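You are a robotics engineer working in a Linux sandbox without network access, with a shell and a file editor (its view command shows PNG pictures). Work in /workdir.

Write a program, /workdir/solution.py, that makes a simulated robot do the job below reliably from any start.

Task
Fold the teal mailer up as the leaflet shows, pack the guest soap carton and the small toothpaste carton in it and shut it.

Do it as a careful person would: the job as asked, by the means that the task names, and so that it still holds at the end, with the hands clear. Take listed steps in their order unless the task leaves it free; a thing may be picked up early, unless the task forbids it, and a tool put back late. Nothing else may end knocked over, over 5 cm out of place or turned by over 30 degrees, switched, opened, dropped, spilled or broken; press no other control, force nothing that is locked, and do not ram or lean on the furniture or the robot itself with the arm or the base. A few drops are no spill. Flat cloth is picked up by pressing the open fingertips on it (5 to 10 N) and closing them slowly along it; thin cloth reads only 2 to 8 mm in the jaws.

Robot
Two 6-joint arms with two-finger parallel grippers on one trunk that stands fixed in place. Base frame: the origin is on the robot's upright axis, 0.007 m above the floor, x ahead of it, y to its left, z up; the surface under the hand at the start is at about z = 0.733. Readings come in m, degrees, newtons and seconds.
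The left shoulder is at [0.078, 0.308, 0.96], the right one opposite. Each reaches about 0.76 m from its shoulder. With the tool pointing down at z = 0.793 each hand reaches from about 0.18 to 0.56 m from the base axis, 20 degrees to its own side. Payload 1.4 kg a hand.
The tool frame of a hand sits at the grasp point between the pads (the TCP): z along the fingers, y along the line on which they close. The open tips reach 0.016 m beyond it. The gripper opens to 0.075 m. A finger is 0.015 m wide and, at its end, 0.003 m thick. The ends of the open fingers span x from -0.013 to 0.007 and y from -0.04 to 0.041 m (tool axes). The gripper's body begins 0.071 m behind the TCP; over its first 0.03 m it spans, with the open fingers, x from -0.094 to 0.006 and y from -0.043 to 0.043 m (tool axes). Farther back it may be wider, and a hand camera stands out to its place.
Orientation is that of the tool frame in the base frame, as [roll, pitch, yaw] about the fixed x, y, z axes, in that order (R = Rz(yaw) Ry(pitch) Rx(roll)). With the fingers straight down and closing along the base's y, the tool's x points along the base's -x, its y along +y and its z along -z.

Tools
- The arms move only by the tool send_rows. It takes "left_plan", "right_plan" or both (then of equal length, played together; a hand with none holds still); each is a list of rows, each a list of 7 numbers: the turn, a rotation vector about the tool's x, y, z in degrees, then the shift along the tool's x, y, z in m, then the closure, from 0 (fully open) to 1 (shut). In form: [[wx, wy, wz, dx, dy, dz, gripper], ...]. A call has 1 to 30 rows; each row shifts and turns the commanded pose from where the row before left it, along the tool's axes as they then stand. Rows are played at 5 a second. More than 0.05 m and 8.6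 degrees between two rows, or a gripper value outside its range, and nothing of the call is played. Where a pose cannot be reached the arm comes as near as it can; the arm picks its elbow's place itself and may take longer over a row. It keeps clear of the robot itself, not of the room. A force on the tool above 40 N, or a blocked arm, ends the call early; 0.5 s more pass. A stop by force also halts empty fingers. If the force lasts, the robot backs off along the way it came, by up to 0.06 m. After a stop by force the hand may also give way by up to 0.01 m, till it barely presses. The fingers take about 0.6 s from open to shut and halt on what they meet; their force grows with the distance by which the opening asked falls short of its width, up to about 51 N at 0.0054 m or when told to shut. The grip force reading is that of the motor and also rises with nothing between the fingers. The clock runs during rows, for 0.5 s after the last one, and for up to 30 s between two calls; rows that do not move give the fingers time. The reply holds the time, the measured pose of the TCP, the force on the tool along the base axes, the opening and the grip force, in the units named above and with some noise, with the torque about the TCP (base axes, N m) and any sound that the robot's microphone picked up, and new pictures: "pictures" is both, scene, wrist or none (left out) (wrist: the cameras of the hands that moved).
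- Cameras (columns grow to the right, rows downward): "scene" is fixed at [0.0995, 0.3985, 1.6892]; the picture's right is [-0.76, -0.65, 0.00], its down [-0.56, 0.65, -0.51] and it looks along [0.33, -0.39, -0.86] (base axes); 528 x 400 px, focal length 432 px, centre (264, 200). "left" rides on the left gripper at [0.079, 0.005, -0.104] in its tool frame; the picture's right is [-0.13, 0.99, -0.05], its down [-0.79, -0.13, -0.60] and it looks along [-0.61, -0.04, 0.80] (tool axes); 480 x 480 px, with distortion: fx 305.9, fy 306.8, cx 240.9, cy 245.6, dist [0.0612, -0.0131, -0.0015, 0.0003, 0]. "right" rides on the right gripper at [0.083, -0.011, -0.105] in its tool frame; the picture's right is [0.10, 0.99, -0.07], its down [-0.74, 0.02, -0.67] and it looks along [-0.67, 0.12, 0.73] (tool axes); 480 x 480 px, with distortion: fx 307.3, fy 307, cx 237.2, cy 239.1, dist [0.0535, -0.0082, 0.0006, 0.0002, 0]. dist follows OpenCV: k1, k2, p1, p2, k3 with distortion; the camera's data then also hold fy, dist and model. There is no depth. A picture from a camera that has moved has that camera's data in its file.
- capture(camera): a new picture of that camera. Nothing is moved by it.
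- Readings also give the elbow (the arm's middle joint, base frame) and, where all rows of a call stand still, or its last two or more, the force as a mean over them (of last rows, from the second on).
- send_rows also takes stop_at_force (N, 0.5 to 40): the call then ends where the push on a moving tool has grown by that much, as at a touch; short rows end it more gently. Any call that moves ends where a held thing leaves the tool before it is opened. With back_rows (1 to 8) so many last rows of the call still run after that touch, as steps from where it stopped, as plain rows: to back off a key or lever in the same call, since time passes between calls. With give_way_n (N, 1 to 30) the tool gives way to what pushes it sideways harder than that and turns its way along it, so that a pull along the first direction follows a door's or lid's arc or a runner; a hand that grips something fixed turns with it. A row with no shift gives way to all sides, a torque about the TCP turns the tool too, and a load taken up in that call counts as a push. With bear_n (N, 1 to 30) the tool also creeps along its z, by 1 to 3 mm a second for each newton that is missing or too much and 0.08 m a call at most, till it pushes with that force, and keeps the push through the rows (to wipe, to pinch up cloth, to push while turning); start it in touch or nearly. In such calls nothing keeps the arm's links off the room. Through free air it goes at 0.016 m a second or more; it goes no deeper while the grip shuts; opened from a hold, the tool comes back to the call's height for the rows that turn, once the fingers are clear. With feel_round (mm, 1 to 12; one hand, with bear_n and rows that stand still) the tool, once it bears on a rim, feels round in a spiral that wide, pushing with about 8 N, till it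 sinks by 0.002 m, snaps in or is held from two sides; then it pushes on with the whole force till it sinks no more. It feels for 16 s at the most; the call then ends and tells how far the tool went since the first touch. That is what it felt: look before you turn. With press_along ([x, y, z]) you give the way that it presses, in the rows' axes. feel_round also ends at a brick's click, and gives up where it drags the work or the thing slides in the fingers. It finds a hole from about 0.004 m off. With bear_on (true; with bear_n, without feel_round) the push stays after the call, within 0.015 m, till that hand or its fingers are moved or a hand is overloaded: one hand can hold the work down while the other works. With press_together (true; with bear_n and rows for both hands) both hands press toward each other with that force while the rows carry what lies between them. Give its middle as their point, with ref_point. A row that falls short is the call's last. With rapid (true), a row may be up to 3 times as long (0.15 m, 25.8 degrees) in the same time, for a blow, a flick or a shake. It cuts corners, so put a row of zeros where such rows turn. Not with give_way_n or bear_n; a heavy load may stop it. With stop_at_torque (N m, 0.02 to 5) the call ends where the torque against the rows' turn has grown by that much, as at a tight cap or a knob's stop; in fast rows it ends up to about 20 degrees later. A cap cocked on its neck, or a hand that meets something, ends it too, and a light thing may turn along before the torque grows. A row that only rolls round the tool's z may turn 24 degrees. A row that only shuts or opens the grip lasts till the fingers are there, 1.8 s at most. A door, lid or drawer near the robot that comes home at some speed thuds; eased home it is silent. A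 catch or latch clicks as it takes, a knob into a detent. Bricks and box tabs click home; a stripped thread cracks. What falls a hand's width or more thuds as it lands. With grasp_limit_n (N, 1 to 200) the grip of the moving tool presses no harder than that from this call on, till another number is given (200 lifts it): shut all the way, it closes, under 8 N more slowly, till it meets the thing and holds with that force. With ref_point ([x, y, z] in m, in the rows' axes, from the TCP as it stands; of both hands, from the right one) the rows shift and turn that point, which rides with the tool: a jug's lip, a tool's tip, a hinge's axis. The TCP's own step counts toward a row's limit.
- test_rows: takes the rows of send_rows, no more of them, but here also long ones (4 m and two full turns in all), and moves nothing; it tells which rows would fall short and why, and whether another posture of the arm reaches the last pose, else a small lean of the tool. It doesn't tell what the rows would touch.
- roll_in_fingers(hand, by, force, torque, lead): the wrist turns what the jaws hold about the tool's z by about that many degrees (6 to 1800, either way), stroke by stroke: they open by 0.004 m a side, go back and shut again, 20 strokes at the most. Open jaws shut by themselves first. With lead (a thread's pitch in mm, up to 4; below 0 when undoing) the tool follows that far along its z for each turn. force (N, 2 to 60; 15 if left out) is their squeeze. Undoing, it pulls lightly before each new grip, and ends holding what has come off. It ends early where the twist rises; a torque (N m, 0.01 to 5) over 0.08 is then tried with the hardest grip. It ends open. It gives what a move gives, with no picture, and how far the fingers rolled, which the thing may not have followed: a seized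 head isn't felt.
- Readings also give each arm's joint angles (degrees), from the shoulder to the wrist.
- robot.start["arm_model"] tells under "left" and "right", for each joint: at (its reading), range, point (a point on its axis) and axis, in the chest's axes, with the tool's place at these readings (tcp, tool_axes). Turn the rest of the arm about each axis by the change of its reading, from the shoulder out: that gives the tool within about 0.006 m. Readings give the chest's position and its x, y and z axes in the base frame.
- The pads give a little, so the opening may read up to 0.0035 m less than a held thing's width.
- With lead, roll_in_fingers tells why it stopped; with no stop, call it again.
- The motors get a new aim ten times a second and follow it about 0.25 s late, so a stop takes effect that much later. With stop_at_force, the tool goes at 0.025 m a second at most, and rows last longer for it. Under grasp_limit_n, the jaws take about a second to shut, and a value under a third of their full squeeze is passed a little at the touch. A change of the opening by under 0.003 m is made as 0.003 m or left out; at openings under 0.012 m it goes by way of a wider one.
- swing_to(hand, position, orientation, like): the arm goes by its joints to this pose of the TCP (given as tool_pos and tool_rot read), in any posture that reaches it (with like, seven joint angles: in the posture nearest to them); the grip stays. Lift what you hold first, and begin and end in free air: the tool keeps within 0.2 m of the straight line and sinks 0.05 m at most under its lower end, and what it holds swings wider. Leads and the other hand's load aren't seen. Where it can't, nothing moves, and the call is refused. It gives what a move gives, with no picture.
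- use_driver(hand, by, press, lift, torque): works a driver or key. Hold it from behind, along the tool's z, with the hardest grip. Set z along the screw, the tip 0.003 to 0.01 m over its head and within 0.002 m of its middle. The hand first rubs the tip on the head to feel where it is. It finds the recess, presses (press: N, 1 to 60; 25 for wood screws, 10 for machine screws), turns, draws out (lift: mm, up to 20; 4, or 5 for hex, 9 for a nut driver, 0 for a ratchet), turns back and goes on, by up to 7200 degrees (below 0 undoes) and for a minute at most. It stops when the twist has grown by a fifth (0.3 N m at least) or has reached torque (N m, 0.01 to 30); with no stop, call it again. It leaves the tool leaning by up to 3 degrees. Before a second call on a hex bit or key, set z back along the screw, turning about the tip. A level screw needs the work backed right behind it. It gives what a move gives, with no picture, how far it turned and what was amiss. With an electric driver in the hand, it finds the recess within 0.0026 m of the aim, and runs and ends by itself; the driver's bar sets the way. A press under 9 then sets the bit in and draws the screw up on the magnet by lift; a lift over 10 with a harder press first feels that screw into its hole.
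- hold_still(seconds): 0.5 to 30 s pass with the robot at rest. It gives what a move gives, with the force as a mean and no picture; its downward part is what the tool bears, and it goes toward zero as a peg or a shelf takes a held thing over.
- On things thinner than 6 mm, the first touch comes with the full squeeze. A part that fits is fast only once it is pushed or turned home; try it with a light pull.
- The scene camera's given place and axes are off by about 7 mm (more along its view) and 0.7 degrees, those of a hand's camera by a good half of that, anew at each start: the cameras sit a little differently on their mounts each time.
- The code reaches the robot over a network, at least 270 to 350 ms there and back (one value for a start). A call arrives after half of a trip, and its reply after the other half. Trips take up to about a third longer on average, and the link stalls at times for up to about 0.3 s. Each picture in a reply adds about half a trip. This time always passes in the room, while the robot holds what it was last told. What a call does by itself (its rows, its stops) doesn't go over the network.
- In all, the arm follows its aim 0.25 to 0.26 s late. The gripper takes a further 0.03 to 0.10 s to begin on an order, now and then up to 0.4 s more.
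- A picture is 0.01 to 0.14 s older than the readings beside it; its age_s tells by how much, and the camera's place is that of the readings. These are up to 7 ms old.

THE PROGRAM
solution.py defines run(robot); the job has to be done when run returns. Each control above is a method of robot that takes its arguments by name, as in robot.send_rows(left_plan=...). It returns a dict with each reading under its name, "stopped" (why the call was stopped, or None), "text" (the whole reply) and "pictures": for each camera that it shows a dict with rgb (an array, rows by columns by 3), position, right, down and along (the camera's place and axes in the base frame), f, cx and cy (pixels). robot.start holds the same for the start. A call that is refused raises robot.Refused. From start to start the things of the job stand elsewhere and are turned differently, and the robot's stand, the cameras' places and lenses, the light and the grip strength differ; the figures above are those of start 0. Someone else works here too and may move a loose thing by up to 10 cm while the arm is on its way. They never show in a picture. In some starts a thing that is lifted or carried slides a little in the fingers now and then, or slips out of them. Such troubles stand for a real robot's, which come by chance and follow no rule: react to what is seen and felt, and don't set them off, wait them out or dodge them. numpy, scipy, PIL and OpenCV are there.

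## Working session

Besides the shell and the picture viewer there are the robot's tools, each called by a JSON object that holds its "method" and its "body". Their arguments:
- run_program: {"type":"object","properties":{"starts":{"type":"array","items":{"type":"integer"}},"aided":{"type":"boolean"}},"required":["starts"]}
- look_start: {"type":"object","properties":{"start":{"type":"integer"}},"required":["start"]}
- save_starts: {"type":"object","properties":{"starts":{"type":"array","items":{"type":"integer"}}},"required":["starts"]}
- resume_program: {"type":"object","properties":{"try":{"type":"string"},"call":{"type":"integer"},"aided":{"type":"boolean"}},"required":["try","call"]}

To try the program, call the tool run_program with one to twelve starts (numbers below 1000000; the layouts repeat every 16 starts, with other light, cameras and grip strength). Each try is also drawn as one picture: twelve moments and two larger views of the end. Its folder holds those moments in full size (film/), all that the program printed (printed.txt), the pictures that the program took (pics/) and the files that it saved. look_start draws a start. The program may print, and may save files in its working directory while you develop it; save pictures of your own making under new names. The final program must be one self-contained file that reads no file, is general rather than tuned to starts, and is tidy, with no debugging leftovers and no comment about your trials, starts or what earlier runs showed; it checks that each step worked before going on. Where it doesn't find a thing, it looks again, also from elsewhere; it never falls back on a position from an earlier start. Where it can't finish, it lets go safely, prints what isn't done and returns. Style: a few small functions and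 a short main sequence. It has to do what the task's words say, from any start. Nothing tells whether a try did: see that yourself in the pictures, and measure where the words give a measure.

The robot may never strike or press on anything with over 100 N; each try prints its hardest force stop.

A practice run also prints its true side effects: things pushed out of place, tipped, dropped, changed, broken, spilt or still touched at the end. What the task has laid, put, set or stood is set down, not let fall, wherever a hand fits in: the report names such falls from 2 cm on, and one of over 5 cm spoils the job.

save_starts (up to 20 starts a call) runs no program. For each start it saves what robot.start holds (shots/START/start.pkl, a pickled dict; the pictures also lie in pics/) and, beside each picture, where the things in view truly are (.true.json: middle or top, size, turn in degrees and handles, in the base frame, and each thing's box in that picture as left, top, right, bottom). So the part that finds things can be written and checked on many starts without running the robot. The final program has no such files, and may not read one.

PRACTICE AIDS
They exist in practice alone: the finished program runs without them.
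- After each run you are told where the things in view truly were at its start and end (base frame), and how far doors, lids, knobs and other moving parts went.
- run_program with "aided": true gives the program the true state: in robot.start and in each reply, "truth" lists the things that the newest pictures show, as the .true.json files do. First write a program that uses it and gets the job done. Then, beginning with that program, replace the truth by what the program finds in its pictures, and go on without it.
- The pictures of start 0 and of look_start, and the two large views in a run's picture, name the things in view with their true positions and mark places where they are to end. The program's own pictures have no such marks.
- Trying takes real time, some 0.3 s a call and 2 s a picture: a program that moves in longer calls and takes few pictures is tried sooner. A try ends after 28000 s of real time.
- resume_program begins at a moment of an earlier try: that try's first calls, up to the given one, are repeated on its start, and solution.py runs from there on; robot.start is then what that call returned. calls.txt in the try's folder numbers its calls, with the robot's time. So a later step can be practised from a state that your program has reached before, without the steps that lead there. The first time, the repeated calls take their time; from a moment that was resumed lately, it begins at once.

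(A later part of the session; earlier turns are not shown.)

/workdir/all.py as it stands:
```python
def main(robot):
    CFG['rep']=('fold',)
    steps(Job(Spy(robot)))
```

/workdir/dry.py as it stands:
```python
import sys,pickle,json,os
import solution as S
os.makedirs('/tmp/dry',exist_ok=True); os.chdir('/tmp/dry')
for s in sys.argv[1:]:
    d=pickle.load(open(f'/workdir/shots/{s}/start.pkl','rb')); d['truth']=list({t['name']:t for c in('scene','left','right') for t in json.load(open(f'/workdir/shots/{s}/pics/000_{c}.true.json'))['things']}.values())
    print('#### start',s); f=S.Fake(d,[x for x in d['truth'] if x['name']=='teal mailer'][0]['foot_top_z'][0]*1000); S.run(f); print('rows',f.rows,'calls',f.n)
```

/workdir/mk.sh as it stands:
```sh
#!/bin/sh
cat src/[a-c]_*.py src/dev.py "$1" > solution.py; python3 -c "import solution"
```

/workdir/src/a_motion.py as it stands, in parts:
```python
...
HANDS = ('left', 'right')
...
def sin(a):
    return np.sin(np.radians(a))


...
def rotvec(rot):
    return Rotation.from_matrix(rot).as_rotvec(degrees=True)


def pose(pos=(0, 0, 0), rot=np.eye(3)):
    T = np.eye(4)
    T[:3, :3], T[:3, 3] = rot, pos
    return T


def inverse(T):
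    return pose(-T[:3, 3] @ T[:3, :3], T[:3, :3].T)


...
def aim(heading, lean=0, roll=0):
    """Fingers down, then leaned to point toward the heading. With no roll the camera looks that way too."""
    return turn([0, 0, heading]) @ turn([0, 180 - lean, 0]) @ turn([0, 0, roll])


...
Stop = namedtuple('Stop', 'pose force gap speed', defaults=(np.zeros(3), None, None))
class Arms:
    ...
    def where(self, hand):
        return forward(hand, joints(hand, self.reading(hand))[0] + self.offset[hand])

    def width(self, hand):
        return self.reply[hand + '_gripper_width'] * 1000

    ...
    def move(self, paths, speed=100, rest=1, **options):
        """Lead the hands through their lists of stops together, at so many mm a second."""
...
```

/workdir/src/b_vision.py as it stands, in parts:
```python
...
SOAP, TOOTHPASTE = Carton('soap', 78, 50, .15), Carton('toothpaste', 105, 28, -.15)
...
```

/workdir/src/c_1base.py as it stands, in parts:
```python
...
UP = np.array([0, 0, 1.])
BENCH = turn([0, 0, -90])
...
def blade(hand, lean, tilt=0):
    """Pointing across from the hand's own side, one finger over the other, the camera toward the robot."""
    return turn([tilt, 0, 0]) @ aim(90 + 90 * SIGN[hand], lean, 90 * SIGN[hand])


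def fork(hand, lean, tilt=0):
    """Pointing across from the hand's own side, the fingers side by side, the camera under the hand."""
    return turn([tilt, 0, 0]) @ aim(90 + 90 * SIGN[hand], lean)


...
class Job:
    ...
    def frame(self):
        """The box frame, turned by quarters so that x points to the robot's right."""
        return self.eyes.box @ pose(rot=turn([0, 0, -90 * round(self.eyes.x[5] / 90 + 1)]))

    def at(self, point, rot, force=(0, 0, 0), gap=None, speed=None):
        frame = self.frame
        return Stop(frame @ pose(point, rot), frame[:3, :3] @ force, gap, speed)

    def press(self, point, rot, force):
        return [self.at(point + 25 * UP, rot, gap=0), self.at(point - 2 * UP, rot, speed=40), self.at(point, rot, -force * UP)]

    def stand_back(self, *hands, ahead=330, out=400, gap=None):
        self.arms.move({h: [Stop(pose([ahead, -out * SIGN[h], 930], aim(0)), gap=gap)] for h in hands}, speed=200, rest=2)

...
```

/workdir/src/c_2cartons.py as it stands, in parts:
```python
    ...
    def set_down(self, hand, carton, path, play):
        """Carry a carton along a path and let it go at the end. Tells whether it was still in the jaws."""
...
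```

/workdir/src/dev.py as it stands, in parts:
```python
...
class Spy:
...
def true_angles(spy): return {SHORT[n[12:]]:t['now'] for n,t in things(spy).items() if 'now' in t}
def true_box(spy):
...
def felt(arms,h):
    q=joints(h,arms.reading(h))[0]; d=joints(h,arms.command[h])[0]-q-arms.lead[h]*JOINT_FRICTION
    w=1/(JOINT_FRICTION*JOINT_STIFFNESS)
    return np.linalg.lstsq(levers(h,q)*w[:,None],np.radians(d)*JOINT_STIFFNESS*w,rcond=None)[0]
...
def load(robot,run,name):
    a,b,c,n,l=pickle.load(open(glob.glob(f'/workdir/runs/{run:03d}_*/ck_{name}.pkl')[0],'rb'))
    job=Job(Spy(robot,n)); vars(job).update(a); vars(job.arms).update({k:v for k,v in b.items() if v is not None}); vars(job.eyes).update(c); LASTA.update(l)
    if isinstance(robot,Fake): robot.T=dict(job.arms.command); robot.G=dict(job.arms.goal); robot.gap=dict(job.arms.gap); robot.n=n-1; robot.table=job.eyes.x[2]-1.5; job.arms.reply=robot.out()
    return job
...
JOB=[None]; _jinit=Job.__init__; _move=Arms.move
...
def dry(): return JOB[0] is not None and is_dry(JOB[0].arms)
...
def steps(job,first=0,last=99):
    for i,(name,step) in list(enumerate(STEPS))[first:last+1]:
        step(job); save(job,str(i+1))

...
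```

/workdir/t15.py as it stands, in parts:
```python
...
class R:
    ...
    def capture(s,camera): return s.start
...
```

View /workdir/v/a.png

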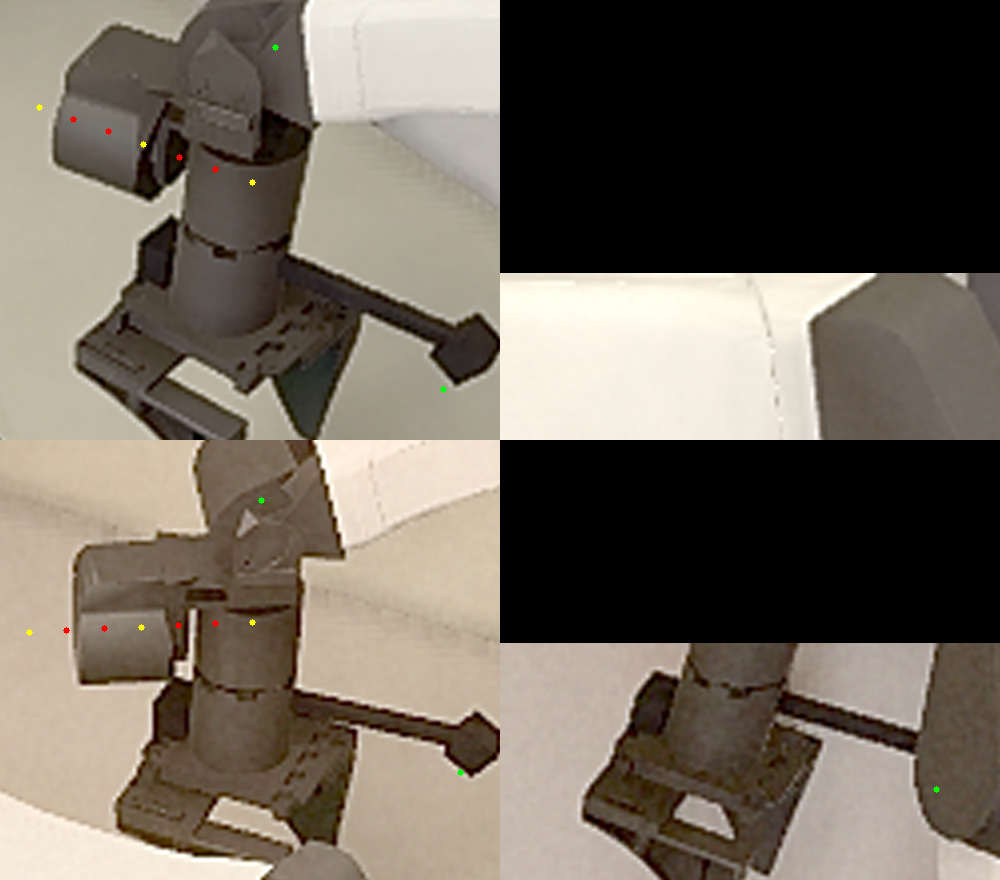

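```bash
cd /workdir
cat > sub.py <<'E'
def sub(f,a,b):
    f='/workdir/src/'+[n for n in __import__('os').listdir('/workdir/src') if f in n][0]
    s=open(f).read(); assert s.count(a)>=1,(f,a); open(f,'w').write(s.replace(a,b))
E
python3 - <<'E'
from sub import sub
sub('2cart',"""            y, tilt = (48 - arms.width(hand) / 2, 15) if carton is SOAP else (-29, -7)
            rot = fork(hand, lean, tilt)
            arms.move({hand: [Stop(pose(14 * UP) @ grip), self.at([300 * s, 0, 22], aim(90 + 30 * s, lean)),
                              self.at([190 * s, 0, 22], fork(hand, lean))]}, rest=2)
""","""            y, tilt = (51 - arms.width(hand) / 2, 22) if carton is SOAP else (-22, 3)
            arms.move({hand: [Stop(pose(14 * UP) @ grip), self.at([320 * s, 0, 22], aim(90 + 30 * s, lean)),
                              self.at([200 * s, -15, 26], fork(hand, lean, 12))]}, rest=2)
""")
sub('2cart',"""            end = self.at([0, y, 9 + abs(sin(tilt)) * carton.width / 2], rot).pose
            above = pose(self.frame[:3, :3] @ fork(hand, 0, tilt) @ (-75 * UP)) @ end
            if self.set_down(hand, carton, [self.at([170 * s, 0, 90], rot).pose, above, end], 7):
                arms.move({hand: [self.at([190 * s, -20, 120], fork(hand, 20), gap=60)]})
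""","""            low = 9 + sin(tilt) * carton.width / 2
            path = [self.frame @ pose([x, y - tilt, low + 75], fork(hand, lean, max(tilt, 12))) for x in (180 * s, 0)]
            if self.set_down(hand, carton, [*path, self.frame @ pose([0, y, low], fork(hand, lean, tilt))], 7):
                arms.move({hand: [Stop(path[0])]}, speed=150)
""")
sub('2cart',"""        arms.move({hand: [Stop(T @ pose(-80 * UP))]}, speed=60)
""","""        arms.move({hand: [Stop(path[-2])]}, speed=60)
""")
sub('2cart',"""            self.stand_back(hand)
""","""            self.arms.move({hand: [Stop(pose(50 * UP) @ end)]})
            self.stand_back(hand)
""")
E
./mk.sh all.py && python3 dry.py 0 1 2 3 4 5 6 7 8 9 10 11 12 13 14 15 > /tmp/dry.txt; grep -E "####|EXC|pack|set_down|pick|make_room|stand_back|view|drag|pry|carry|survey|body [a-z]|reach|table" /tmp/dry.txt | cut -c1-220
```

```text
#### start 0
  !! call 192 set_down l motor/flap  -12 @9; l body/wing+  -1 @9; l body/lid  -1 @9
#### start 1
  !! call 198 set_down l motor/flap  -12 @9; l body/wing+  -1 @9; l body/lid  -1 @9
#### start 2
  !! call 194 set_down l motor/flap  -12 @9; l body/wing+  -1 @9; l body/lid  -1 @9
#### start 3
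  !! call 69 carry l fing/wing-  -2 @2
  !! call 198 set_down l motor/flap  -12 @9; l body/wing+  -1 @9; l body/lid  -1 @9
#### start 4
  !! call 191 set_down l motor/flap  -12 @9; l body/wing+  -1 @9; l body/lid  -1 @9
  !! call 204 set_down r motor/flap  -3 @10
#### start 5
  !! call 197 set_down l motor/flap  -12 @9; l body/wing+  -1 @9; l body/lid  -1 @9
#### start 6
  !! call 198 set_down l motor/flap  -12 @9; l body/wing+  -1 @9; l body/lid  -1 @9
#### start 7
  !! call 187 set_down l motor/flap  -12 @9; l body/wing+  -1 @9; l body/lid  -1 @9
#### start 8
EXC Trouble('the left hand cannot reach [531.  94. 808.] [-16.  80.  14.  81.  19. -16.]') [('main', 1393), ('steps', 1385), ('fold_walls', 901), ('lay_out', 864), ('drag', 845), ('_dev_move', 1347), ('move', 212)]
#### start 9
  !! call 188 set_down l motor/flap  -12 @9; l body/wing+  -1 @9; l body/lid  -1 @9
#### start 10
  !! call 187 set_down l motor/flap  -12 @9; l body/wing+  -1 @9; l body/lid  -1 @9
#### start 11
  !! call 61 carry l fing/wing-  -2 @2
  !! call 190 set_down l motor/flap  -12 @9; l body/wing+  -1 @9; l body/lid  -1 @9
#### start 12
  !! call 202 set_down l motor/flap  -12 @9; l body/wing+  -1 @9; l body/lid  -1 @9
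#### start 13
  !! call 187 set_down l motor/flap  -12 @9; l body/wing+  -1 @9; l body/lid  -1 @9
#### start 14
  !! call 197 set_down l motor/flap  -12 @9; l body/wing+  -1 @9; l body/lid  -1 @9
#### start 15
  !! call 202 set_down l motor/flap  -12 @9; l body/wing+  -1 @9; l body/lid  -1 @9
```

```bash
cd /workdir && python3 - <<'E'
from sub import sub
sub('2cart',"y - tilt, low","y - 1.6 * tilt, low")
sub('3walls',"""            return Stop(pose(point + height * UP, BENCH @ blade(hand, 20)), force""","""            rot = BENCH @ blade(hand, 20, max(point[0] - 470, 0) / 5)
            return Stop(pose(point + height * UP, rot), force""")
E
./mk.sh all.py && python3 dry.py 8 12 | grep -E "####|EXC|pack|set_down|pick|make_room|stand_back|view|drag|pry|carry|survey|body [a-z]|reach|table" | cut -c1-220
```

```text
#### start 8
  !! call 198 set_down l motor/flap  -12 @10; l body/wing+  -1 @10; l body/lid  -1 @10
#### start 12
  !! call 202 set_down l motor/flap  -12 @10; l body/wing+  -1 @10; l body/lid  -1 @10
```

{"method": "run_program", "body": {"starts": [12], "aided": true}}

```text
start 12: the program ran to its end; ended at 102 s after 46 calls; force stops 0; side effects: none; picture: runs/061_start12/film.png
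truly, at the start (base frame, m): teal mailer middle [0.437, -0.099, 0.737], turned -102.0 degrees; guest soap carton middle [0.53, 0.239, 0.745], turned 87.0 degrees; teal mailer inside top [0.441, -0.099, 0.738], turned -102.0 degrees; small toothpaste carton middle [0.558, -0.36, 0.745], turned -51.0 degrees; teal mailer right inner wall middle [0.397, -0.289, 0.737], turned to 0.0 degrees (shut 90.0, open 0.0); teal mailer right wall top middle [0.404, -0.255, 0.737], turned to 0.0 degrees (shut 90.0, open 0.0); teal mailer right outer wall middle [0.411, -0.221, 0.737], turned to -0.0 degrees (shut 90.0, open 0.0); teal mailer right front ear middle [0.328, -0.193, 0.737], turned to -0.0 degrees (shut 90.0, open 0.0); teal mailer left inner wall middle [0.477, 0.091, 0.737], turned to 0.0 degrees (shut 90.0, open 0.0)
truly, at the end (base frame, m): teal mailer middle [0.437, -0.099, 0.737], turned -102.0 degrees; guest soap carton middle [0.451, 0.388, 0.745], turned 180.0 degrees; teal mailer inside top [0.441, -0.099, 0.738], turned -102.0 degrees; small toothpaste carton middle [0.457, -0.408, 0.745], turned -1.0 degrees; teal mailer right inner wall middle [0.397, -0.289, 0.737], turned to 0.0 degrees (shut 90.0, open 0.0); teal mailer right wall top middle [0.404, -0.255, 0.737], turned to 0.0 degrees (shut 90.0, open 0.0); teal mailer right outer wall middle [0.411, -0.221, 0.737], turned to -0.0 degrees (shut 90.0, open 0.0); teal mailer right front ear middle [0.328, -0.193, 0.737], turned to -0.0 degrees (shut 90.0, open 0.0); teal mailer right back ear middle [0.498, -0.229, 0.737], turned to 0.0 degrees (shut 90.0, open 0.0); teal mailer right lid wing middle [0.586, -0.238, 0.737], turned to 0.0 degrees (shut 90.0, open 0.0); teal mailer front wall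 middle [0.351, -0.08, 0.737], turned to 0.0 degrees (shut 90.0, open 0.0); teal mailer left inner wall middle [0.477, 0.091, 0.737], turned to 0.0 degrees (shut 90.0, open 0.0); teal mailer back wall middle [0.523, -0.117, 0.737], turned to -0.0 degrees (shut 90.0, open 0.0); teal mailer left wall top middle [0.47, 0.058, 0.737], turned to 0.0 degrees (shut 90.0, open 0.0); teal mailer left front ear middle [0.376, 0.032, 0.737], turned to -0.0 degrees (shut 90.0, open 0.0); teal mailer left outer wall middle [0.462, 0.024, 0.737], turned to -0.0 degrees (shut 90.0, open 0.0)
truly, parts that move: teal mailer right inner wall turns from 90 (shut) to 0 (open) degrees: 0 at the start, 0 to 0 on the way, 0 at the end; teal mailer right wall top turns from 90 (shut) to 0 (open) degrees: 0 at the start, 0 to 0 on the way, 0 at the end; teal mailer right outer wall turns from 90 (shut) to 0 (open) degrees: -0 at the start, -0 to -0 on the way, -0 at the end; teal mailer right front ear turns from 90 (shut) to 0 (open) degrees: -0 at the start, -0 to -0 on the way, -0 at the end; teal mailer left inner wall turns from 90 (shut) to 0 (open) degrees: 0 at the start, 0 to 0 on the way, 0 at the end; teal mailer right back ear turns from 90 (shut) to 0 (open) degrees: 0 at the start, 0 to 0 on the way, 0 at the end; teal mailer right lid wing turns from 90 (shut) to 0 (open) degrees: 0 at the start, 0 to 0 on the way, 0 at the end; teal mailer front wall turns from 90 (shut) to 0 (open) degrees: 0 at the start, 0 to 0 on the way, 0 at the end
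[5] look s186/205 [ 459  -88 -102] err[22 11  1] 
[8] look l145/178 r240/260 [ 438  -88 -101] err[ 1 10 -5] 
[11] look l210/234 r172/181 [ 436  -90 -101] err[-1  8 -4] 
[14] look l219/276 r184/204 [ 432  -90 -101] err[-5  8  1] 
== ck 1 call 14
[23] soap 0.09x 0.28x 0.97[-25  31]3 0.48x 0.91[-20  18]23 0.27x
[23] tooth 0.08x 0.62[-8 12]6 0.34x 0.50[-8 12]1 0.31x 0.20x
[26] soap 0.82[-12  26]3
[37] tooth 0.70[-3 15]1
EXC PicklingError("Can't pickle <class '<run_path>.Carton'>: import of module '<run_path>' failed") [('main', 1394), ('steps', 1386), ('save', 1329)]
```

```bash
cd /workdir && python3 - <<'E'
from sub import sub
sub('dev',"pickle.dump(({k:v for k,v in vars(job).items() if k not in('arms','eyes')},","pickle.dump(({k:({tuple(c):T for c,T in v.items()} if k=='cartons' else v) for k,v in vars(job).items() if k not in('arms','eyes')},")
sub('dev',"""def run(robot):
    try: main(robot)
    except Exception as e:
        t=traceback.extract_tb(e.__traceback__); print('EXC',repr(e),[(f.name,f.lineno) for f in t[1:]])""","""import builtins
def print(*a):
    if dry(): return builtins.print(*a)
    with open('log.txt','a') as f: builtins.print(*a,file=f)
def run(robot):
    try: main(robot)
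    except Exception as e:
        t=traceback.extract_tb(e.__traceback__); m=('EXC',repr(e),[(f.name,f.lineno) for f in t[2:]]); print(*m)
        if not dry():
            builtins.print(*m)
            for c in ('scene',*HANDS): robot.capture(camera=c)""")
E
./mk.sh all.py
```

```text
(no output)
```

{"method": "run_program", "body": {"starts": [12,13], "aided": true}}

```text
start 12: the program ran to its end; ended at 346 s after 165 calls; force stops 0; side effects: gift box lid is still touched; picture: runs/062_start12/film.png
truly, at the start (base frame, m): teal mailer middle [0.437, -0.099, 0.737], turned -102.0 degrees; guest soap carton middle [0.53, 0.239, 0.745], turned 87.0 degrees; teal mailer inside top [0.441, -0.099, 0.738], turned -102.0 degrees; small toothpaste carton middle [0.558, -0.36, 0.745], turned -51.0 degrees; teal mailer right inner wall middle [0.397, -0.289, 0.737], turned to 0.0 degrees (shut 90.0, open 0.0); teal mailer right wall top middle [0.404, -0.255, 0.737], turned to 0.0 degrees (shut 90.0, open 0.0); teal mailer right outer wall middle [0.411, -0.221, 0.737], turned to -0.0 degrees (shut 90.0, open 0.0); teal mailer right front ear middle [0.328, -0.193, 0.737], turned to -0.0 degrees (shut 90.0, open 0.0); teal mailer left inner wall middle [0.477, 0.091, 0.737], turned to 0.0 degrees (shut 90.0, open 0.0)
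truly, at the end (base frame, m): teal mailer middle [0.472, -0.175, 0.738], turned -41.0 degrees; guest soap carton middle [0.435, 0.386, 0.745], turned 178.0 degrees; teal mailer inside top [0.475, -0.172, 0.739], turned -41.0 degrees; small toothpaste carton middle [0.46, -0.407, 0.745], turned -2.0 degrees; teal mailer left lid wing middle [0.428, -0.063, 0.855], turned to 1.5 degrees (shut 90.0, open 0.0); teal mailer left back ear middle [0.424, -0.054, 0.767], turned to -6.2 degrees (shut 90.0, open 0.0); teal mailer left front ear middle [0.345, -0.146, 0.767], turned to -7.0 degrees (shut 90.0, open 0.0); teal mailer left inner wall middle [0.325, -0.048, 0.737], turned to 0.0 degrees (shut 90.0, open 0.0); teal mailer left wall top middle [0.351, -0.07, 0.737], turned to 0.0 degrees (shut 90.0, open 0.0); teal mailer front wall middle [0.433, -0.219, 0.769], turned to 85.6 degrees (shut 90.0, open 0.0); teal mailer left outer wall middle [0.377, -0.093, 0.737], turned to 0.5 degrees (shut 90.0, open 0.0); teal mailer lid middle [0.508, -0.132, 0.856], turned to 1.5 degrees (shut 90.0, open 0.0); teal mailer tuck flap middle [0.506, -0.132, 0.938], turned to 0.4 degrees (shut 90.0, open 0.0); teal mailer back wall middle [0.509, -0.132, 0.769], turned to 89.5 degrees (shut 90.0, open 0.0); teal mailer right front ear middle [0.518, -0.296, 0.768], turned to -7.0 degrees (shut 90.0, open 0.0); teal mailer right lid wing middle [0.588, -0.2, 0.857], turned to 0.1 degrees (shut 90.0, open 0.0)
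truly, parts that move: teal mailer right inner wall turns from 90 (shut) to 0 (open) degrees: 0 at the start, 0 to 0 on the way, 0 at the end; teal mailer right wall top turns from 90 (shut) to 0 (open) degrees: 0 at the start, 0 to 0.1 on the way, 0.1 at the end; teal mailer right outer wall turns from 90 (shut) to 0 (open) degrees: -0 at the start, -0 to 1.9 on the way, 0 at the end; teal mailer right front ear turns from 90 (shut) to 0 (open) degrees: -0 at the start, -18.2 to -0 on the way, -7 at the end; teal mailer left inner wall turns from 90 (shut) to 0 (open) degrees: 0 at the start, 0 to 0 on the way, 0 at the end; teal mailer right back ear turns from 90 (shut) to 0 (open) degrees: 0 at the start, -18.6 to 0.1 on the way, -6.2 at the end; teal mailer right lid wing turns from 90 (shut) to 0 (open) degrees: 0 at the start, 0 to 0.1 on the way, 0.1 at the end; teal mailer front wall turns from 90 (shut) to 0 (open) degrees: 0 at the start, 0 to 144.5 on the way, 85.6 at the end
EXC Trouble('the left hand cannot reach [371. -81. 813.] [-50.  78.  14.  88.  -0.  -5.]') [('steps', 1386), ('face_robot', 950), ('carry', 940), ('_dev_move', 1348), ('move', 212)]

start 13: the program ran to its end; ended at 856 s after 398 calls; force stops 0; side effects: none; picture: runs/062_start13/film.png
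truly, at the start (base frame, m): teal mailer middle [0.405, -0.054, 0.738], turned -95.0 degrees; guest soap carton middle [0.573, 0.145, 0.746], turned 154.0 degrees; teal mailer inside top [0.409, -0.055, 0.74], turned -95.0 degrees; small toothpaste carton middle [0.376, -0.484, 0.746], turned -82.0 degrees; teal mailer right inner wall middle [0.387, -0.248, 0.738], turned to 0.0 degrees (shut 90.0, open 0.0); teal mailer right front ear middle [0.308, -0.161, 0.738], turned to -0.0 degrees (shut 90.0, open 0.0); teal mailer right wall top middle [0.39, -0.214, 0.738], turned to 0.0 degrees (shut 90.0, open 0.0); teal mailer right outer wall middle [0.393, -0.179, 0.738], turned to -0.0 degrees (shut 90.0, open 0.0); teal mailer right back ear middle [0.48, -0.177, 0.738], turned to 0.0 degrees (shut 90.0, open 0.0); teal mailer front wall middle [0.317, -0.046, 0.738], turned to 0.0 degrees (shut 90.0, open 0.0); teal mailer back wall middle [0.493, -0.063, 0.738], turned to -0.0 degrees (shut 90.0, open 0.0); teal mailer right lid wing middle [0.569, -0.175, 0.738], turned to 0.0 degrees (shut 90.0, open 0.0); teal mailer left front ear middle [0.329, 0.068, 0.738], turned to -0.0 degrees (shut 90.0, open 0.0); teal mailer lid middle [0.579, -0.071, 0.738], turned to -0.0 degrees (shut 90.0, open 0.0); teal mailer left inner wall middle [0.423, 0.139, 0.738], turned to 0.0 degrees (shut 90.0, open 0.0); teal mailer left outer wall middle [0.416, 0.07, 0.738], turned to -0.0 degrees (shut 90.0, open 0.0)
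truly, at the end (base frame, m): teal mailer middle [0.407, 0.0, 0.738], turned -92.0 degrees; small toothpaste carton middle [0.386, 0.003, 0.749], turned 89.0 degrees; teal mailer right wall top middle [0.405, -0.09, 0.802], turned to 83.1 degrees (shut 90.0, open 0.0); teal mailer left wall top middle [0.41, 0.09, 0.802], turned to 86.6 degrees (shut 90.0, open 0.0); teal mailer right outer wall middle [0.405, -0.094, 0.77], turned to 89.6 degrees (shut 90.0, open 0.0); teal mailer right lid wing middle [0.405, -0.077, 0.784], turned to 103.2 degrees (shut 90.0, open 0.0); teal mailer left outer wall middle [0.41, 0.093, 0.77], turned to 89.6 degrees (shut 90.0, open 0.0); teal mailer left lid wing middle [0.409, 0.077, 0.784], turned to 101.2 degrees (shut 90.0, open 0.0); teal mailer lid middle [0.409, 0.0, 0.807], turned to 84.6 degrees (shut 90.0, open 0.0); teal mailer tuck flap middle [0.354, 0.001, 0.784], turned to 94.2 degrees (shut 90.0, open 0.0); teal mailer front wall middle [0.35, 0.001, 0.77], turned to 88.8 degrees (shut 90.0, open 0.0); teal mailer back wall middle [0.464, -0.002, 0.77], turned to 90.0 degrees (shut 90.0, open 0.0)
truly, parts that move: teal mailer right inner wall turns from 90 (shut) to 0 (open) degrees: 0 at the start, 0 to 107.2 on the way, 96.2 at the end; teal mailer right front ear turns from 90 (shut) to 0 (open) degrees: -0 at the start, -23 to 164.3 on the way, 89.5 at the end; teal mailer right wall top turns from 90 (shut) to 0 (open) degrees: 0 at the start, 0 to 99.2 on the way, 83.1 at the end; teal mailer right outer wall turns from 90 (shut) to 0 (open) degrees: -0 at the start, -0 to 90.4 on the way, 89.6 at the end; teal mailer right back ear turns from 90 (shut) to 0 (open) degrees: 0 at the start, -4.4 to 152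 on the way, 89.5 at the end; teal mailer front wall turns from 90 (shut) to 0 (open) degrees: 0 at the start, 0 to 146.3 on the way, 88.8 at the end; teal mailer back wall turns from 90 (shut) to 0 (open) degrees: -0 at the start, -0 to 143.7 on the way, 90 at the end; teal mailer right lid wing turns from 90 (shut) to 0 (open) degrees: 0 at the start, -0.9 to 172 on the way, 103.2 at the end
```

```bash
cd /workdir && cut -c1-170 runs/062_start12/log.txt | sed -n '9,200p'; echo; cut -c1-170 runs/062_start13/log.txt | sed -n '/ck 2/,$p'
```

```text
[30] NOT HELD soap 0.0
[34] soap 0.53[ -4 -24]-51
[36] soap 0.88[-11 -10]-46
[38] soap 0.93[-6  8]4
[41] soap 1.01[-1 18]4
[52] tooth 0.70[-3 15]1
== ck 2 call 61
[68] look s192/220 l117/135 r98/108 [ 364   26 -102] err[-7 11  1] 
[74] look s215/217 l152/168 r145/163 [375  -9 -61] err[-7  9  0] 
[80] look s196/204 l162/177 r170/196 [388 -28 -39] err[-7 10  0] 
[86] look s185/194 l127/148 r157/186 [410 -32 -16] err[-6 11  0] 
[91] look s202/208 l99/119 r166/191 [413 -36  -8] err[-6 11  0] 
[96] look s199/207 l86/106 r167/197 [413 -41  -4] err[-5 11  0] 
[99] look r91/107 s168/187 [413 -42  -4] err[-5 11  0] 
[109] rather True [  517 37659 56576]
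113 fold r w0 [ 97.4 -23.1  24.6] F [-1.8 -0.   2.7] back=24 front=19 outerL=2 outerR=2 [9 6 7]
114 fold r w0 [ 92.8 -23.   31.6] F [-3.7 -0.1  1.6] front=27 [9 6 7]
115 fold r w0 [ 81.8 -23.9  38.6] F [-1.9  0.1  3. ] front=46 [9 6 4]
116 fold r w0 [ 74.4 -26.4  36. ] F [-3.4  0.5  3.2] front=55 outerL=1 outerR=1 [6 5 1]
117 fold r w0 [ 67.  -27.1  37. ] F [-3.7  0.7  3.1] front=65 [4 5 0]
118 fold r w0 [ 58.8 -27.3  37.9] F [-4.8  0.7  1.5] front=76 [4 5 0]
119 fold r w0 [ 48.3 -27.3  38.9] F [-5.5  1.3  0.1] front=91 [4 5 0]
120 fold r w0 [ 36.9 -24.8  35.9] F [-5.1  0.6 -1.5] front=108 [4 5 0]
121 fold r w0 [ 26.2 -24.1  28.6] F [-3.7  0.2 -2.6] front=128 [4 5 0]
125 fold l w0 [-54.4  -1.9  50. ] F [3.8 0.6 0.4] back=101 fearL=-17 fearR=-17 flap=1 front=144 [4 5 0]
126 fold l w0 [-40.6  -0.9  48.2] F [ 3.1  0.3 -0.1] back=115 [4 5 0]
127 fold l w0 [-27.5  -1.3  40. ] F [ 2.  -0.3 -1. ] back=131 [4 5 0]
128 fold l w0 [-22.4  -1.6  35.5] F [ 5.2  0.8 -3.8] back=137 bearL=-2 bearR=-2 [4 5 0]
129 fold l w0 [-20.5  -1.8  33. ] F [ 6.2  1.2 -4.9] back=140 bearL=-7 bearR=-7 [4 5 0]
130 fold l w0 [-19.7  -1.7  32.1] F [ 6.2  1.2 -5.3] back=141 bearL=-10 bearR=-10 [4 5 0]
131 fold l w0 [-19.2  -1.6  31. ] F [ 6.   0.9 -5.6] back=142 bearL=-12 bearR=-12 [4 5 0]
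132 fold l w0 [-18.9  -1.5  30.6] F [ 6.2  0.9 -5.8] bearL=-14 bearR=-14 lid=-1 [4 5 0]
133 fold l w0 [-18.8  -1.7  30.3] F [ 6.7  1.2 -6.2] bearL=-15 bearR=-15 [4 5 0]
134 fold l w0 [-18.6  -1.8  30.1] F [ 6.8  1.2 -6.5] back=144 lid=-2 [4 5 0]
135 fold l w0 [-18.5  -1.8  29.5] F [ 6.9  1.1 -6.8] bearL=-16 bearR=-16 [4 5 0]
136 fold l w0 [-18.5  -1.7  29.3] F [ 7.1  1.1 -7.1] [4 5 0]
137 fold l w0 [-18.3  -1.6  29.1] F [ 7.2  1.1 -7.3] bearL=-17 bearR=-17 lid=-4 [4 5 0]
[144] look s200/216 l116/129 r261/278 [414 -19  -7] err[-5 13  0] front=87/86 back=82/83 fearR=-7/-7 bearR=-8/-6 fearL=-8/-7 bearL=-4/-6
== ck 3 call 144
[146] look r90/99 [414 -19  -7] err[-6 13  0] 
[156] look s243/257 l99/108 r218/237 [413  -4 -49] err[-7 13  0] back=80/79 bearL=-9/-6
[158] look FAILED l0/55 [413  -4 -49] err[-59 171   0] back=80/90
[162] look s106/167 l66/94 r156/198 [ 469 -162  -39] err[-3 13  0] back=80/90
EXC Trouble('the left hand cannot reach [371. -81. 813.] [-50.  78.  14.  88.  -0.  -5.]') [('steps', 1386), ('face_robot', 950), ('carry', 940), ('_dev_move', 1348), ('m

== ck 2 call 34
[41] look s238/239 l153/162 r128/149 [377 -12 -49] err[ 6 -2  2] 
[47] look s218/221 l157/176 r116/131 [401 -33 -15] err[ 6 -1  1] 
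[52] look s196/206 l103/121 r111/129 [404 -39  -7] err[ 6 -1  1] 
[57] look s194/201 l92/114 r111/130 [406 -41  -5] err[ 7 -1  1] 
[60] look r74/92 s198/215 [406 -42  -5] err[ 7 -1  1] 
[70] rather True [ 1219 25184 50507]
74 fold r w0 [ 98.  -23.   25.4] F [-2.1 -0.3  2.5] back=24 front=20 outerL=2 outerR=2 [ 0 -7  6]
75 fold r w0 [ 92.9 -23.1  32.2] F [-3.9 -0.3  1.5] front=29 [ 0 -7  6]
76 fold r w0 [ 83.3 -23.2  37.2] F [-2.8 -0.2  2.4] front=46 [ 0 -7  3]
77 fold r w0 [ 76.5 -24.5  37.6] F [-4.1 -0.3  2.2] front=56 outerL=1 [-1 -7  1]
78 fold r w0 [ 69.  -24.9  38.2] F [-4.2 -0.2  2.3] front=67 [-3 -8 -1]
79 fold r w0 [ 60.7 -25.4  38.9] F [-4.8 -0.1  1.4] front=78 [-3 -8 -2]
80 fold r w0 [ 48.2 -25.4  39.6] F [-4.   0.3  1. ] front=95 [-3 -8 -2]
81 fold r w0 [ 35.1 -27.   35.1] F [-3.4  0.2 -1. ] front=114 [-3 -8 -2]
82 fold r w0 [ 23.1 -26.9  27.3] F [-3.   0.5 -2.9] front=134 outerR=0 [-3 -8 -2]
86 fold l w0 [-48.9  -3.   53.6] F [2.2 0.6 0. ] back=101 fearL=-21 fearR=-21 front=146 [-3 -8 -2]
87 fold l w0 [-35.9  -1.7  46.5] F [ 2.8  0.3 -1. ] back=117 [-3 -8 -2]
88 fold l w0 [-23.8  -1.6  38.8] F [ 2.3  0.4 -1.3] back=133 [-3 -8 -2]
89 fold l w0 [-20.   -2.   35.1] F [ 5.4  1.  -4.8] back=138 bearL=-2 [-3 -8 -2]
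90 fold l w0 [-18.7  -2.   33.8] F [ 5.3  0.8 -5.3] back=140 bearL=-6 [-3 -8 -2]
91 fold l w0 [-18.4  -2.1  33. ] F [ 5.5  0.8 -5.7] back=141 bearL=-9 [-3 -8 -2]
92 fold l w0 [-18.1  -2.1  32.6] F [ 5.5  0.7 -6. ] bearL=-11 [-3 -8 -2]
93 fold l w0 [-17.7  -2.2  31.8] F [ 5.8  0.8 -6.5] back=142 bearL=-12 lid=-1 [-3 -8 -2]
94 fold l w0 [-17.6  -2.1  31.4] F [ 5.9  0.7 -6.8] fearL=-22 fearR=-22 [-3 -8 -2]
95 fold l w0 [-17.6  -2.1  31.3] F [ 6.2  0.7 -7.1] bearL=-14 [-3 -8 -2]
96 fold l w0 [-17.3  -2.   31.2] F [ 6.3  0.7 -7.4] lid=-2 [-3 -8 -2]
97 fold l w0 [-17.2  -2.   31. ] F [ 6.5  0.7 -7.8] bearL=-15 [-3 -8 -2]
98 fold l w0 [-17.1  -1.9  30.7] F [ 6.5  0.6 -7.9] back=144 [-3 -8 -2]
99 fold l w0 [-17.   -2.   30.7] F [ 6.7  0.6 -8.2] bearL=-16 lid=-3 [-3 -8 -2]
[106] look s248/259 l112/121 r240/267 [406 -23  -9] err[8 0 0] front=88/87 back=83/83 fearR=-12/-10 bearR=-5/-4 fearL=-11/-10 bearL=-3/-4
== ck 3 call 106
[108] look r95/98 [405 -23  -9] err[7 0 0] 
[118] look s81/89 l126/146 r227/244 [417  -2 -49] err[8 1 1] bearL=-7/-4
[120] look FAILED l2/73 [417  -2 -49] err[-3 26  1] 
[124] look s126/141 l84/94 r178/197 [427 -27 -50] err[7 0 0] 
[133] look s235/254 l191/203 r214/228 [418   0 -90] err[ 7  1 -1] back=76/nan bearL=-3/-4
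== ck 4 call 133
[135] look l89/97 [418   0 -90] err[ 7  1 -1] 
[138] look r178/194 [418  -1 -92] err[11  1 -1] fearR=-9/-10
140 fold r w0 [129.6  54.3  30.9] F [ 0.5 -0.9  1.3] back=90 bearL=-4 bearR=14 fearL=-10 fearR=-10 front=92 lid=-0 [  1 -11   1]
141 fold r w0 [127.5  42.3  33.7] F [-0.7 -0.5  0.6] back=92 bearR=25 front=94 [  1 -11   4]
142 fold r w0 [119.8  31.7  34.6] F [-0.5 -0.2  1.4] bearR=43 [  1 -11   4]
143 fold r w0 [108.7  30.9  41. ] F [-0.9 -0.4  0.2] bearR=60 front=91 [  1 -11   1]
144 fold r w0 [97.5 24.3 40.3] F [-0.3 -0.5  0.3] bearR=85 [  1 -11   1]
145 fold r w0 [82.7 24.3 41.3] F [ 0.8 -0.4  1.3] back=78 bearR=107 [  1 -11   1]
146 fold r w0 [71.7 27.7 37. ] F [ 0.7 -0.1  1.1] back=72 bearR=122 [  1 -11   1]
147 fold r w0 [61.5 38.2 38.9] F [0.5 0.  0.8] back=68 bearR=138 [  1 -11   1]
148 fold r w0 [56.  44.5 32.5] F [0.6 0.  1. ] back=67 bearR=152 [  1 -11   1]
[152] look l51/59 r112/138 [417  -1 -91] err[10  1 -1] back=68/67 bearR=88/86
154 fold r w0 [131.1 -53.2  18.7] F [0.4 0.3 0.5] bearR=86 fearR=10 [  1 -10   1]
155 fold r w0 [129.  -43.9  17.1] F [-1.2  1.7 -2.4] fearR=22 [  1 -10   1]
156 fold r w0 [123.1 -37.2  16. ] F [0.3 0.7 1.7] fearR=37 [  1 -10   1]
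157 fold r w0 [117.4 -30.3  15.8] F [-0.6  1.1  0.4] fearR=52 [ 1 -9  1]
158 fold r w0 [106.6 -13.7  24.2] F [-0.2 -0.7  1.3] fearR=76 [ 1 -9  1]
159 fold r w0 [ 91.5 -13.   28.1] F [ 0.7 -1.7  2.4] fearR=96 [ 1 -9  1]
160 fold r w0 [ 79.2 -18.   32. ] F [ 0.5 -1.1  2.4] fearR=114 [ 1 -9  1]
161 fold r w0 [ 69.2 -27.1  31.6] F [-0.3 -0.4  0.5] fearR=134 [ 1 -9  1]
162 fold r w0 [ 60.7 -36.5  31.8] F [-0.5 -0.4 -0.2] fearR=154 [ 1 -9  1]
163 fold r w0 [ 57.  -41.5  31.7] F [-0.9 -0.3 -1.1] fearR=164 [ 1 -9  1]
[167] look l53/59 r124/156 [416  -1 -91] err[ 8  1 -1] fearR=88/93
[172] look r63/92 [416  -1 -91] err[8 1 0] fearR=93/93
[175] look l134/151 [416  -2 -91] err[ 8  0 -1] 
177 fold l w0 [-130.4   63.5   31.4] F [ 0.1 -0.7  0.7] back=87 bearL=8 fearR=93 wingL=1 [ 0 -8  1]
178 fold l w0 [-129.4   51.4   34.5] F [ 1.2 -0.2  0.1] back=91 bearL=16 front=92 wingL=-0 [ 0 -8  2]
179 fold l w0 [-124.3   41.2   37.1] F [ 1.8 -0.  -0. ] back=92 bearL=30 [ 0 -8  2]
180 fold l w0 [-115.3   36.    41.5] F [1.8 0.  0.2] bearL=46 [ 0 -8  2]
181 fold l w0 [-103.6   36.2   47.2] F [ 1.9  0.1 -0.6] bearL=68 front=91 [ 0 -8  1]
182 fold l w0 [-91.8  29.9  44.9] F [ 0.8 -0.1  0.6] back=86 bearL=98 [ 0 -8  1]
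183 fold l w0 [-76.2  34.4  48.6] F [ 0.5  0.6 -0.4] back=72 bearL=118 [ 1 -8  1]
184 fold l w0 [-65.9  38.7  43.1] F [0.5 0.9 0. ] back=68 bearL=132 [ 1 -8  1]
185 fold l w0 [-59.9  47.2  39.9] F [ 0.8  0.9 -0.4] back=65 bearL=143 [ 1 -8  1]
186 fold l w0 [-56.5  54.1  37.1] F [ 0.7  1.  -0.4] back=62 bearL=156 [ 1 -8  1]
[190] look l133/155 r32/47 [415  -3 -92] err[ 7 -1 -1] back=63/63 bearL=86/89
192 fold l w0 [-129.6  -51.8   21.2] F [-0.8  0.1  1.1] bearL=89 fearL=11 [-1 -7  1]
193 fold l w0 [-126.9  -42.4   18. ] F [ 0.6  1.3 -0.9] fearL=26 [ 0 -7  1]
194 fold l w0 [-121.1  -35.8   16.4] F [-0.8  0.2  2.5] fearL=40 [ 0 -7  1]
195 fold l w0 [-115.2  -26.9   17.5] F [0.  0.2 2. ] fearL=58 [ 0 -7  1]
196 fold l w0 [-103.   -11.8   26.3] F [-0.1 -1.1  1.1] fearL=82 [ 0 -7  1]
197 fold l w0 [-89.1 -10.7  30.8] F [ 0.1 -1.3  1.4] fearL=100 [ 0 -7  1]
198 fold l w0 [-78.5 -15.4  34.4] F [ 0.5 -0.9  0.8] fearL=116 [ 0 -7  1]
199 fold l w0 [-69.1 -26.6  32.7] F [ 0.7 -0.2  0.2] fearL=136 [ 0 -7  1]
200 fold l w0 [-60.5 -36.4  32.3] F [ 0.5 -0.4  0.2] fearL=157 [ 0 -7  1]
201 fold l w0 [-57.6 -40.4  32.3] F [ 0.9 -0.5 -0.6] fearL=165 [ 0 -7  1]
[205] look l140/175 r33/49 [414  -3 -92] err[ 6  0 -1] fearR=90/93 fearL=92/94
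== ck 5 call 205
[209] look l85/102 r25/38 [415  -3 -92] err[ 7 -1 -1] front=91/91 fearR=90/93
[216] look r141/164 [414  -3 -92] err[ 6  0 -1] front=91/88 back=89/88 lid=-3/-1 flap=3/nan bearL=86/90
220 fold r w0 [193.6 -15.2  49.9] F [0.4 0.1 1.4] back=89 fearL=94 front=88 innerR=8 outerR=22 topR=9 [ 0 -5  2]
221 fold r w0 [173.5 -14.8  76.6] F [0.1 0.4 1. ] outerR=38 [-1 -5  1]
222 fold r w0 [146.4 -14.8  96.4] F [-0.4  0.8  0.7] innerR=7 outerR=56 topR=8 [-1 -5  1]
223 fold r w0 [114.1 -14.5 108.4] F [-0.   0.7  0.8] back=87 bearR=88 outerR=74 [-1 -5  1]
224 fold r w0 [ 82.5 -12.9 106.8] F [-1.6  0.9 -0.8] bearR=90 outerR=90 [-1 -5  0]
[236] look r83/105 [414  -1 -93] err[ 6 -2 -1] front=88/nan outerR=90/90 topR=81/78 innerR=99/101 bearL=91/91
   [238] TEXT ['heard: click, click']
[242] look l66/71 r82/104 [415   0 -93] err[ 6 -1 -1] 
[248] look l110/131 [415   0 -92] err[ 6  0 -1] 
252 fold l w0 [-194.1  -15.8   50.2] F [0.1 0.2 0.8] fearR=90 innerL=8 innerR=98 outerL=22 topL=9 topR=82 [ 2 -7  1]
253 fold l w0 [-173.9  -14.4   76.6] F [0.3 0.4 0.6] outerL=37 [ 2 -7  1]
254 fold l w0 [-147.9  -14.2   96.4] F [ 1.3  0.7 -0.6] outerL=54 [ 2 -7  1]
255 fold l w0 [-116.3  -14.1  107.4] F [ 0.8  0.4 -0.2] innerL=7 outerL=72 topL=8 [ 2 -7  1]
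256 fold l w0 [-83.4 -11.8 109. ] F [ 0.8  0.4 -0.1] outerL=90 [ 2 -7  1]
[268] look l51/73 [417  -2 -92] err[9 0 0] outerL=90/90 topL=81/79 innerL=99/100
   [270] TEXT ['heard: click, click']
[277] look s90/123 l143/163 r138/164 [421  -3 -91] err[11 -1  0] lid=1/-1
== ck 6 call 277
[280] soap 0.62[4 2]5
[286] look s69/92 l15/18 [419  -4 -90] err[ 9 -2  0] 
== ck 7 call 292
[296] tooth 0.74[-1 -1]2
   [299] TEXT ['stopped in row 12 (right hand): the held thing left the tool; the commanded pose is now the measured one']
[303] look s115/161 r3/3 [422  -4 -90] err[ 7 -1  0] 
[304] NOT HELD toothpaste 0.0
[317] soap 0.38x 0.30x 0.31x 0.39x 0.23x 0.43x
[317] tooth 0.14x 0.38x -0.04x 0.64[ -4 -12]-2 0.07x 0.71[ 1 -7]-2
[319] tooth 0.70[-2 -4]-2
[325] look s116/163 r3/5 [423  -4 -90] err[ 8 -1  0] 
== ck 8 call 331
[335] look s85/122 l115/131 r140/163 [423  -3 -91] err[11  0  0] flap=0/nan
[377] look s71/116 l131/148 r124/142 [430   3 -94] err[9 0 0] back=91/91 lid=23/24 flap=72/71 wingR=105/104 wingL=101/101
== ck 9 call 377
[398] look s73/90 l133/156 r125/145 [416   1 -92] err[8 1 0] lid=83/85 flap=90/94 topL=81/87
== ck 10 call 398
```

View /workdir/runs/062_start13/film.png

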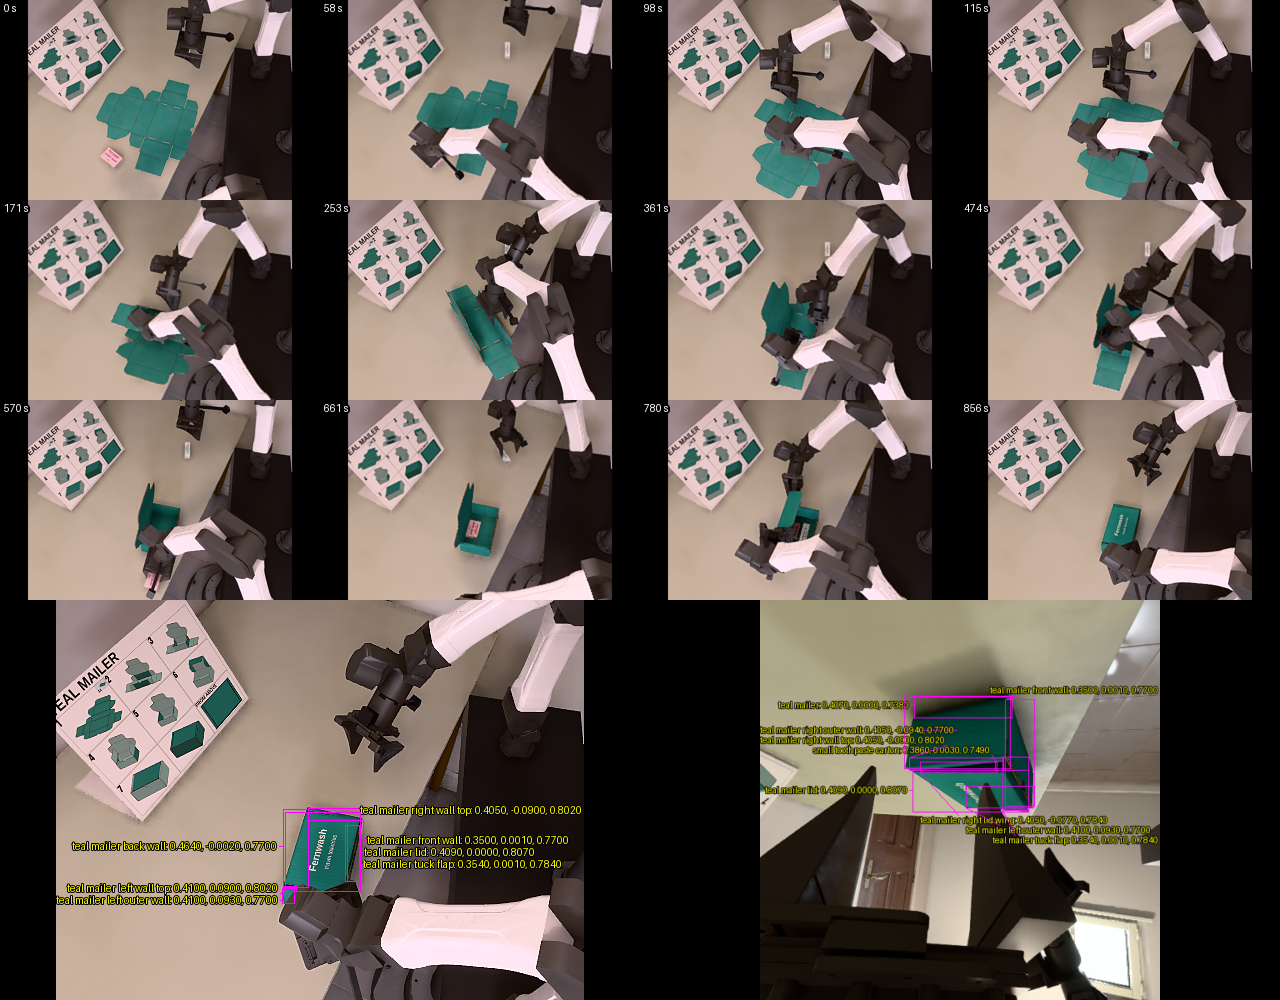

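```bash
cd /workdir
python3 - <<'E'
from sub import sub
sub('dev',"""                s.last=r
""","""                s.last=r
                if not dry() and JOB[0]: trace(s,name,kw)
""")
sub('dev',"def things(spy)","""TR={}
def trace(spy,name,kw):
    job=JOB[0]; arms=job.arms; F=job.frame; keep=arms.reply; o=[]
    fs=[f.name for f in traceback.extract_stack() if hasattr(Job,f.name) and f.name!='__init__']
    if name=='send_rows':
        arms.reply=spy.last
        for h in HANDS:
            if h+'_plan' in kw: o+=[h[0]+'%.0f,%.0f,%.0f'%tuple((inverse(F)@arms.where(h))[:3,3]),'F%.0f,%.0f,%.0f'%tuple(felt(arms,h)@F[:3,:3]),'w%.0f'%arms.width(h)]
        arms.reply=keep
    v=true_angles(spy); B=true_box(spy); T=things(spy)
    if B is not None: v.update(X=B[0,3],Y=B[1,3],Z=B[2,3],yaw=rotvec(B[:3,:3])[2])
    if 'teal mailer' in T: v['tilt']=T['teal mailer']['tilt']
    for n,k in('guest soap carton','s'),('small toothpaste carton','p'):
        if n in T: v.update({k+a:1000*c for a,c in zip('xyz',T[n]['centre'])}); v[k+'tilt']=T[n]['tilt']; v[k+'yaw']=T[n]['yaw']
    ch={k:x for k,x in v.items() if abs(x-TR.get(k,0))>1.4}; TR.update(ch)
    if o or ch:
        with open('trace.txt','a') as f: builtins.print(spy.n,fs[-1] if fs else '',*o,*[f'{k}={x:.0f}' for k,x in sorted(ch.items())],file=f)
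def things(spy)""")
sub('3walls',"self.ahead + 10, -50","self.ahead + 10, -62")
E
cat > all.py <<'E'
def main(robot):
    steps(Job(Spy(robot)))
E
cat > e24.py <<'E'
def main(robot):
    job=load(robot,'062_start13','9'); steps(job,9)
    arms=job.arms
    for f,t in (8,10),(18,10):
        arms.move({'right':job.press([0,-35,66],blade('right',30),f)},speed=60); arms.robot.hold_still(seconds=t)
        arms.move({'right':[job.at([0,-35,66],blade('right',30)),job.at([0,-35,110],blade('right',30))]},speed=30); arms.robot.hold_still(seconds=3); arms.robot.hold_still(seconds=20)
E
python3 - <<'E'
from sub import sub
sub('dev',"glob.glob(f'/workdir/runs/{run:03d}_*/ck_{name}.pkl')[0]","f'/workdir/runs/{run}/ck_{name}.pkl'")
sub('dev',"for i in set(DENSE_P[d<-.5])","for i in set(DENSE_P[d<float(os.environ.get('M',-.5))])")
E
./mk.sh all.py; M=15 python3 dry.py 3 12 13 | grep -E "####|EXC|view|carry|body [a-z]|reach|table" | cut -c1-220; ./mk.sh e24.py
```

```text
#### start 3
  !! call 62 carry r body/wing+  -1 @4
#### start 12
  !! call 66 carry r body/wing+  -1 @4
#### start 13
  !! call 51 carry r body/wing+  -1 @4
```

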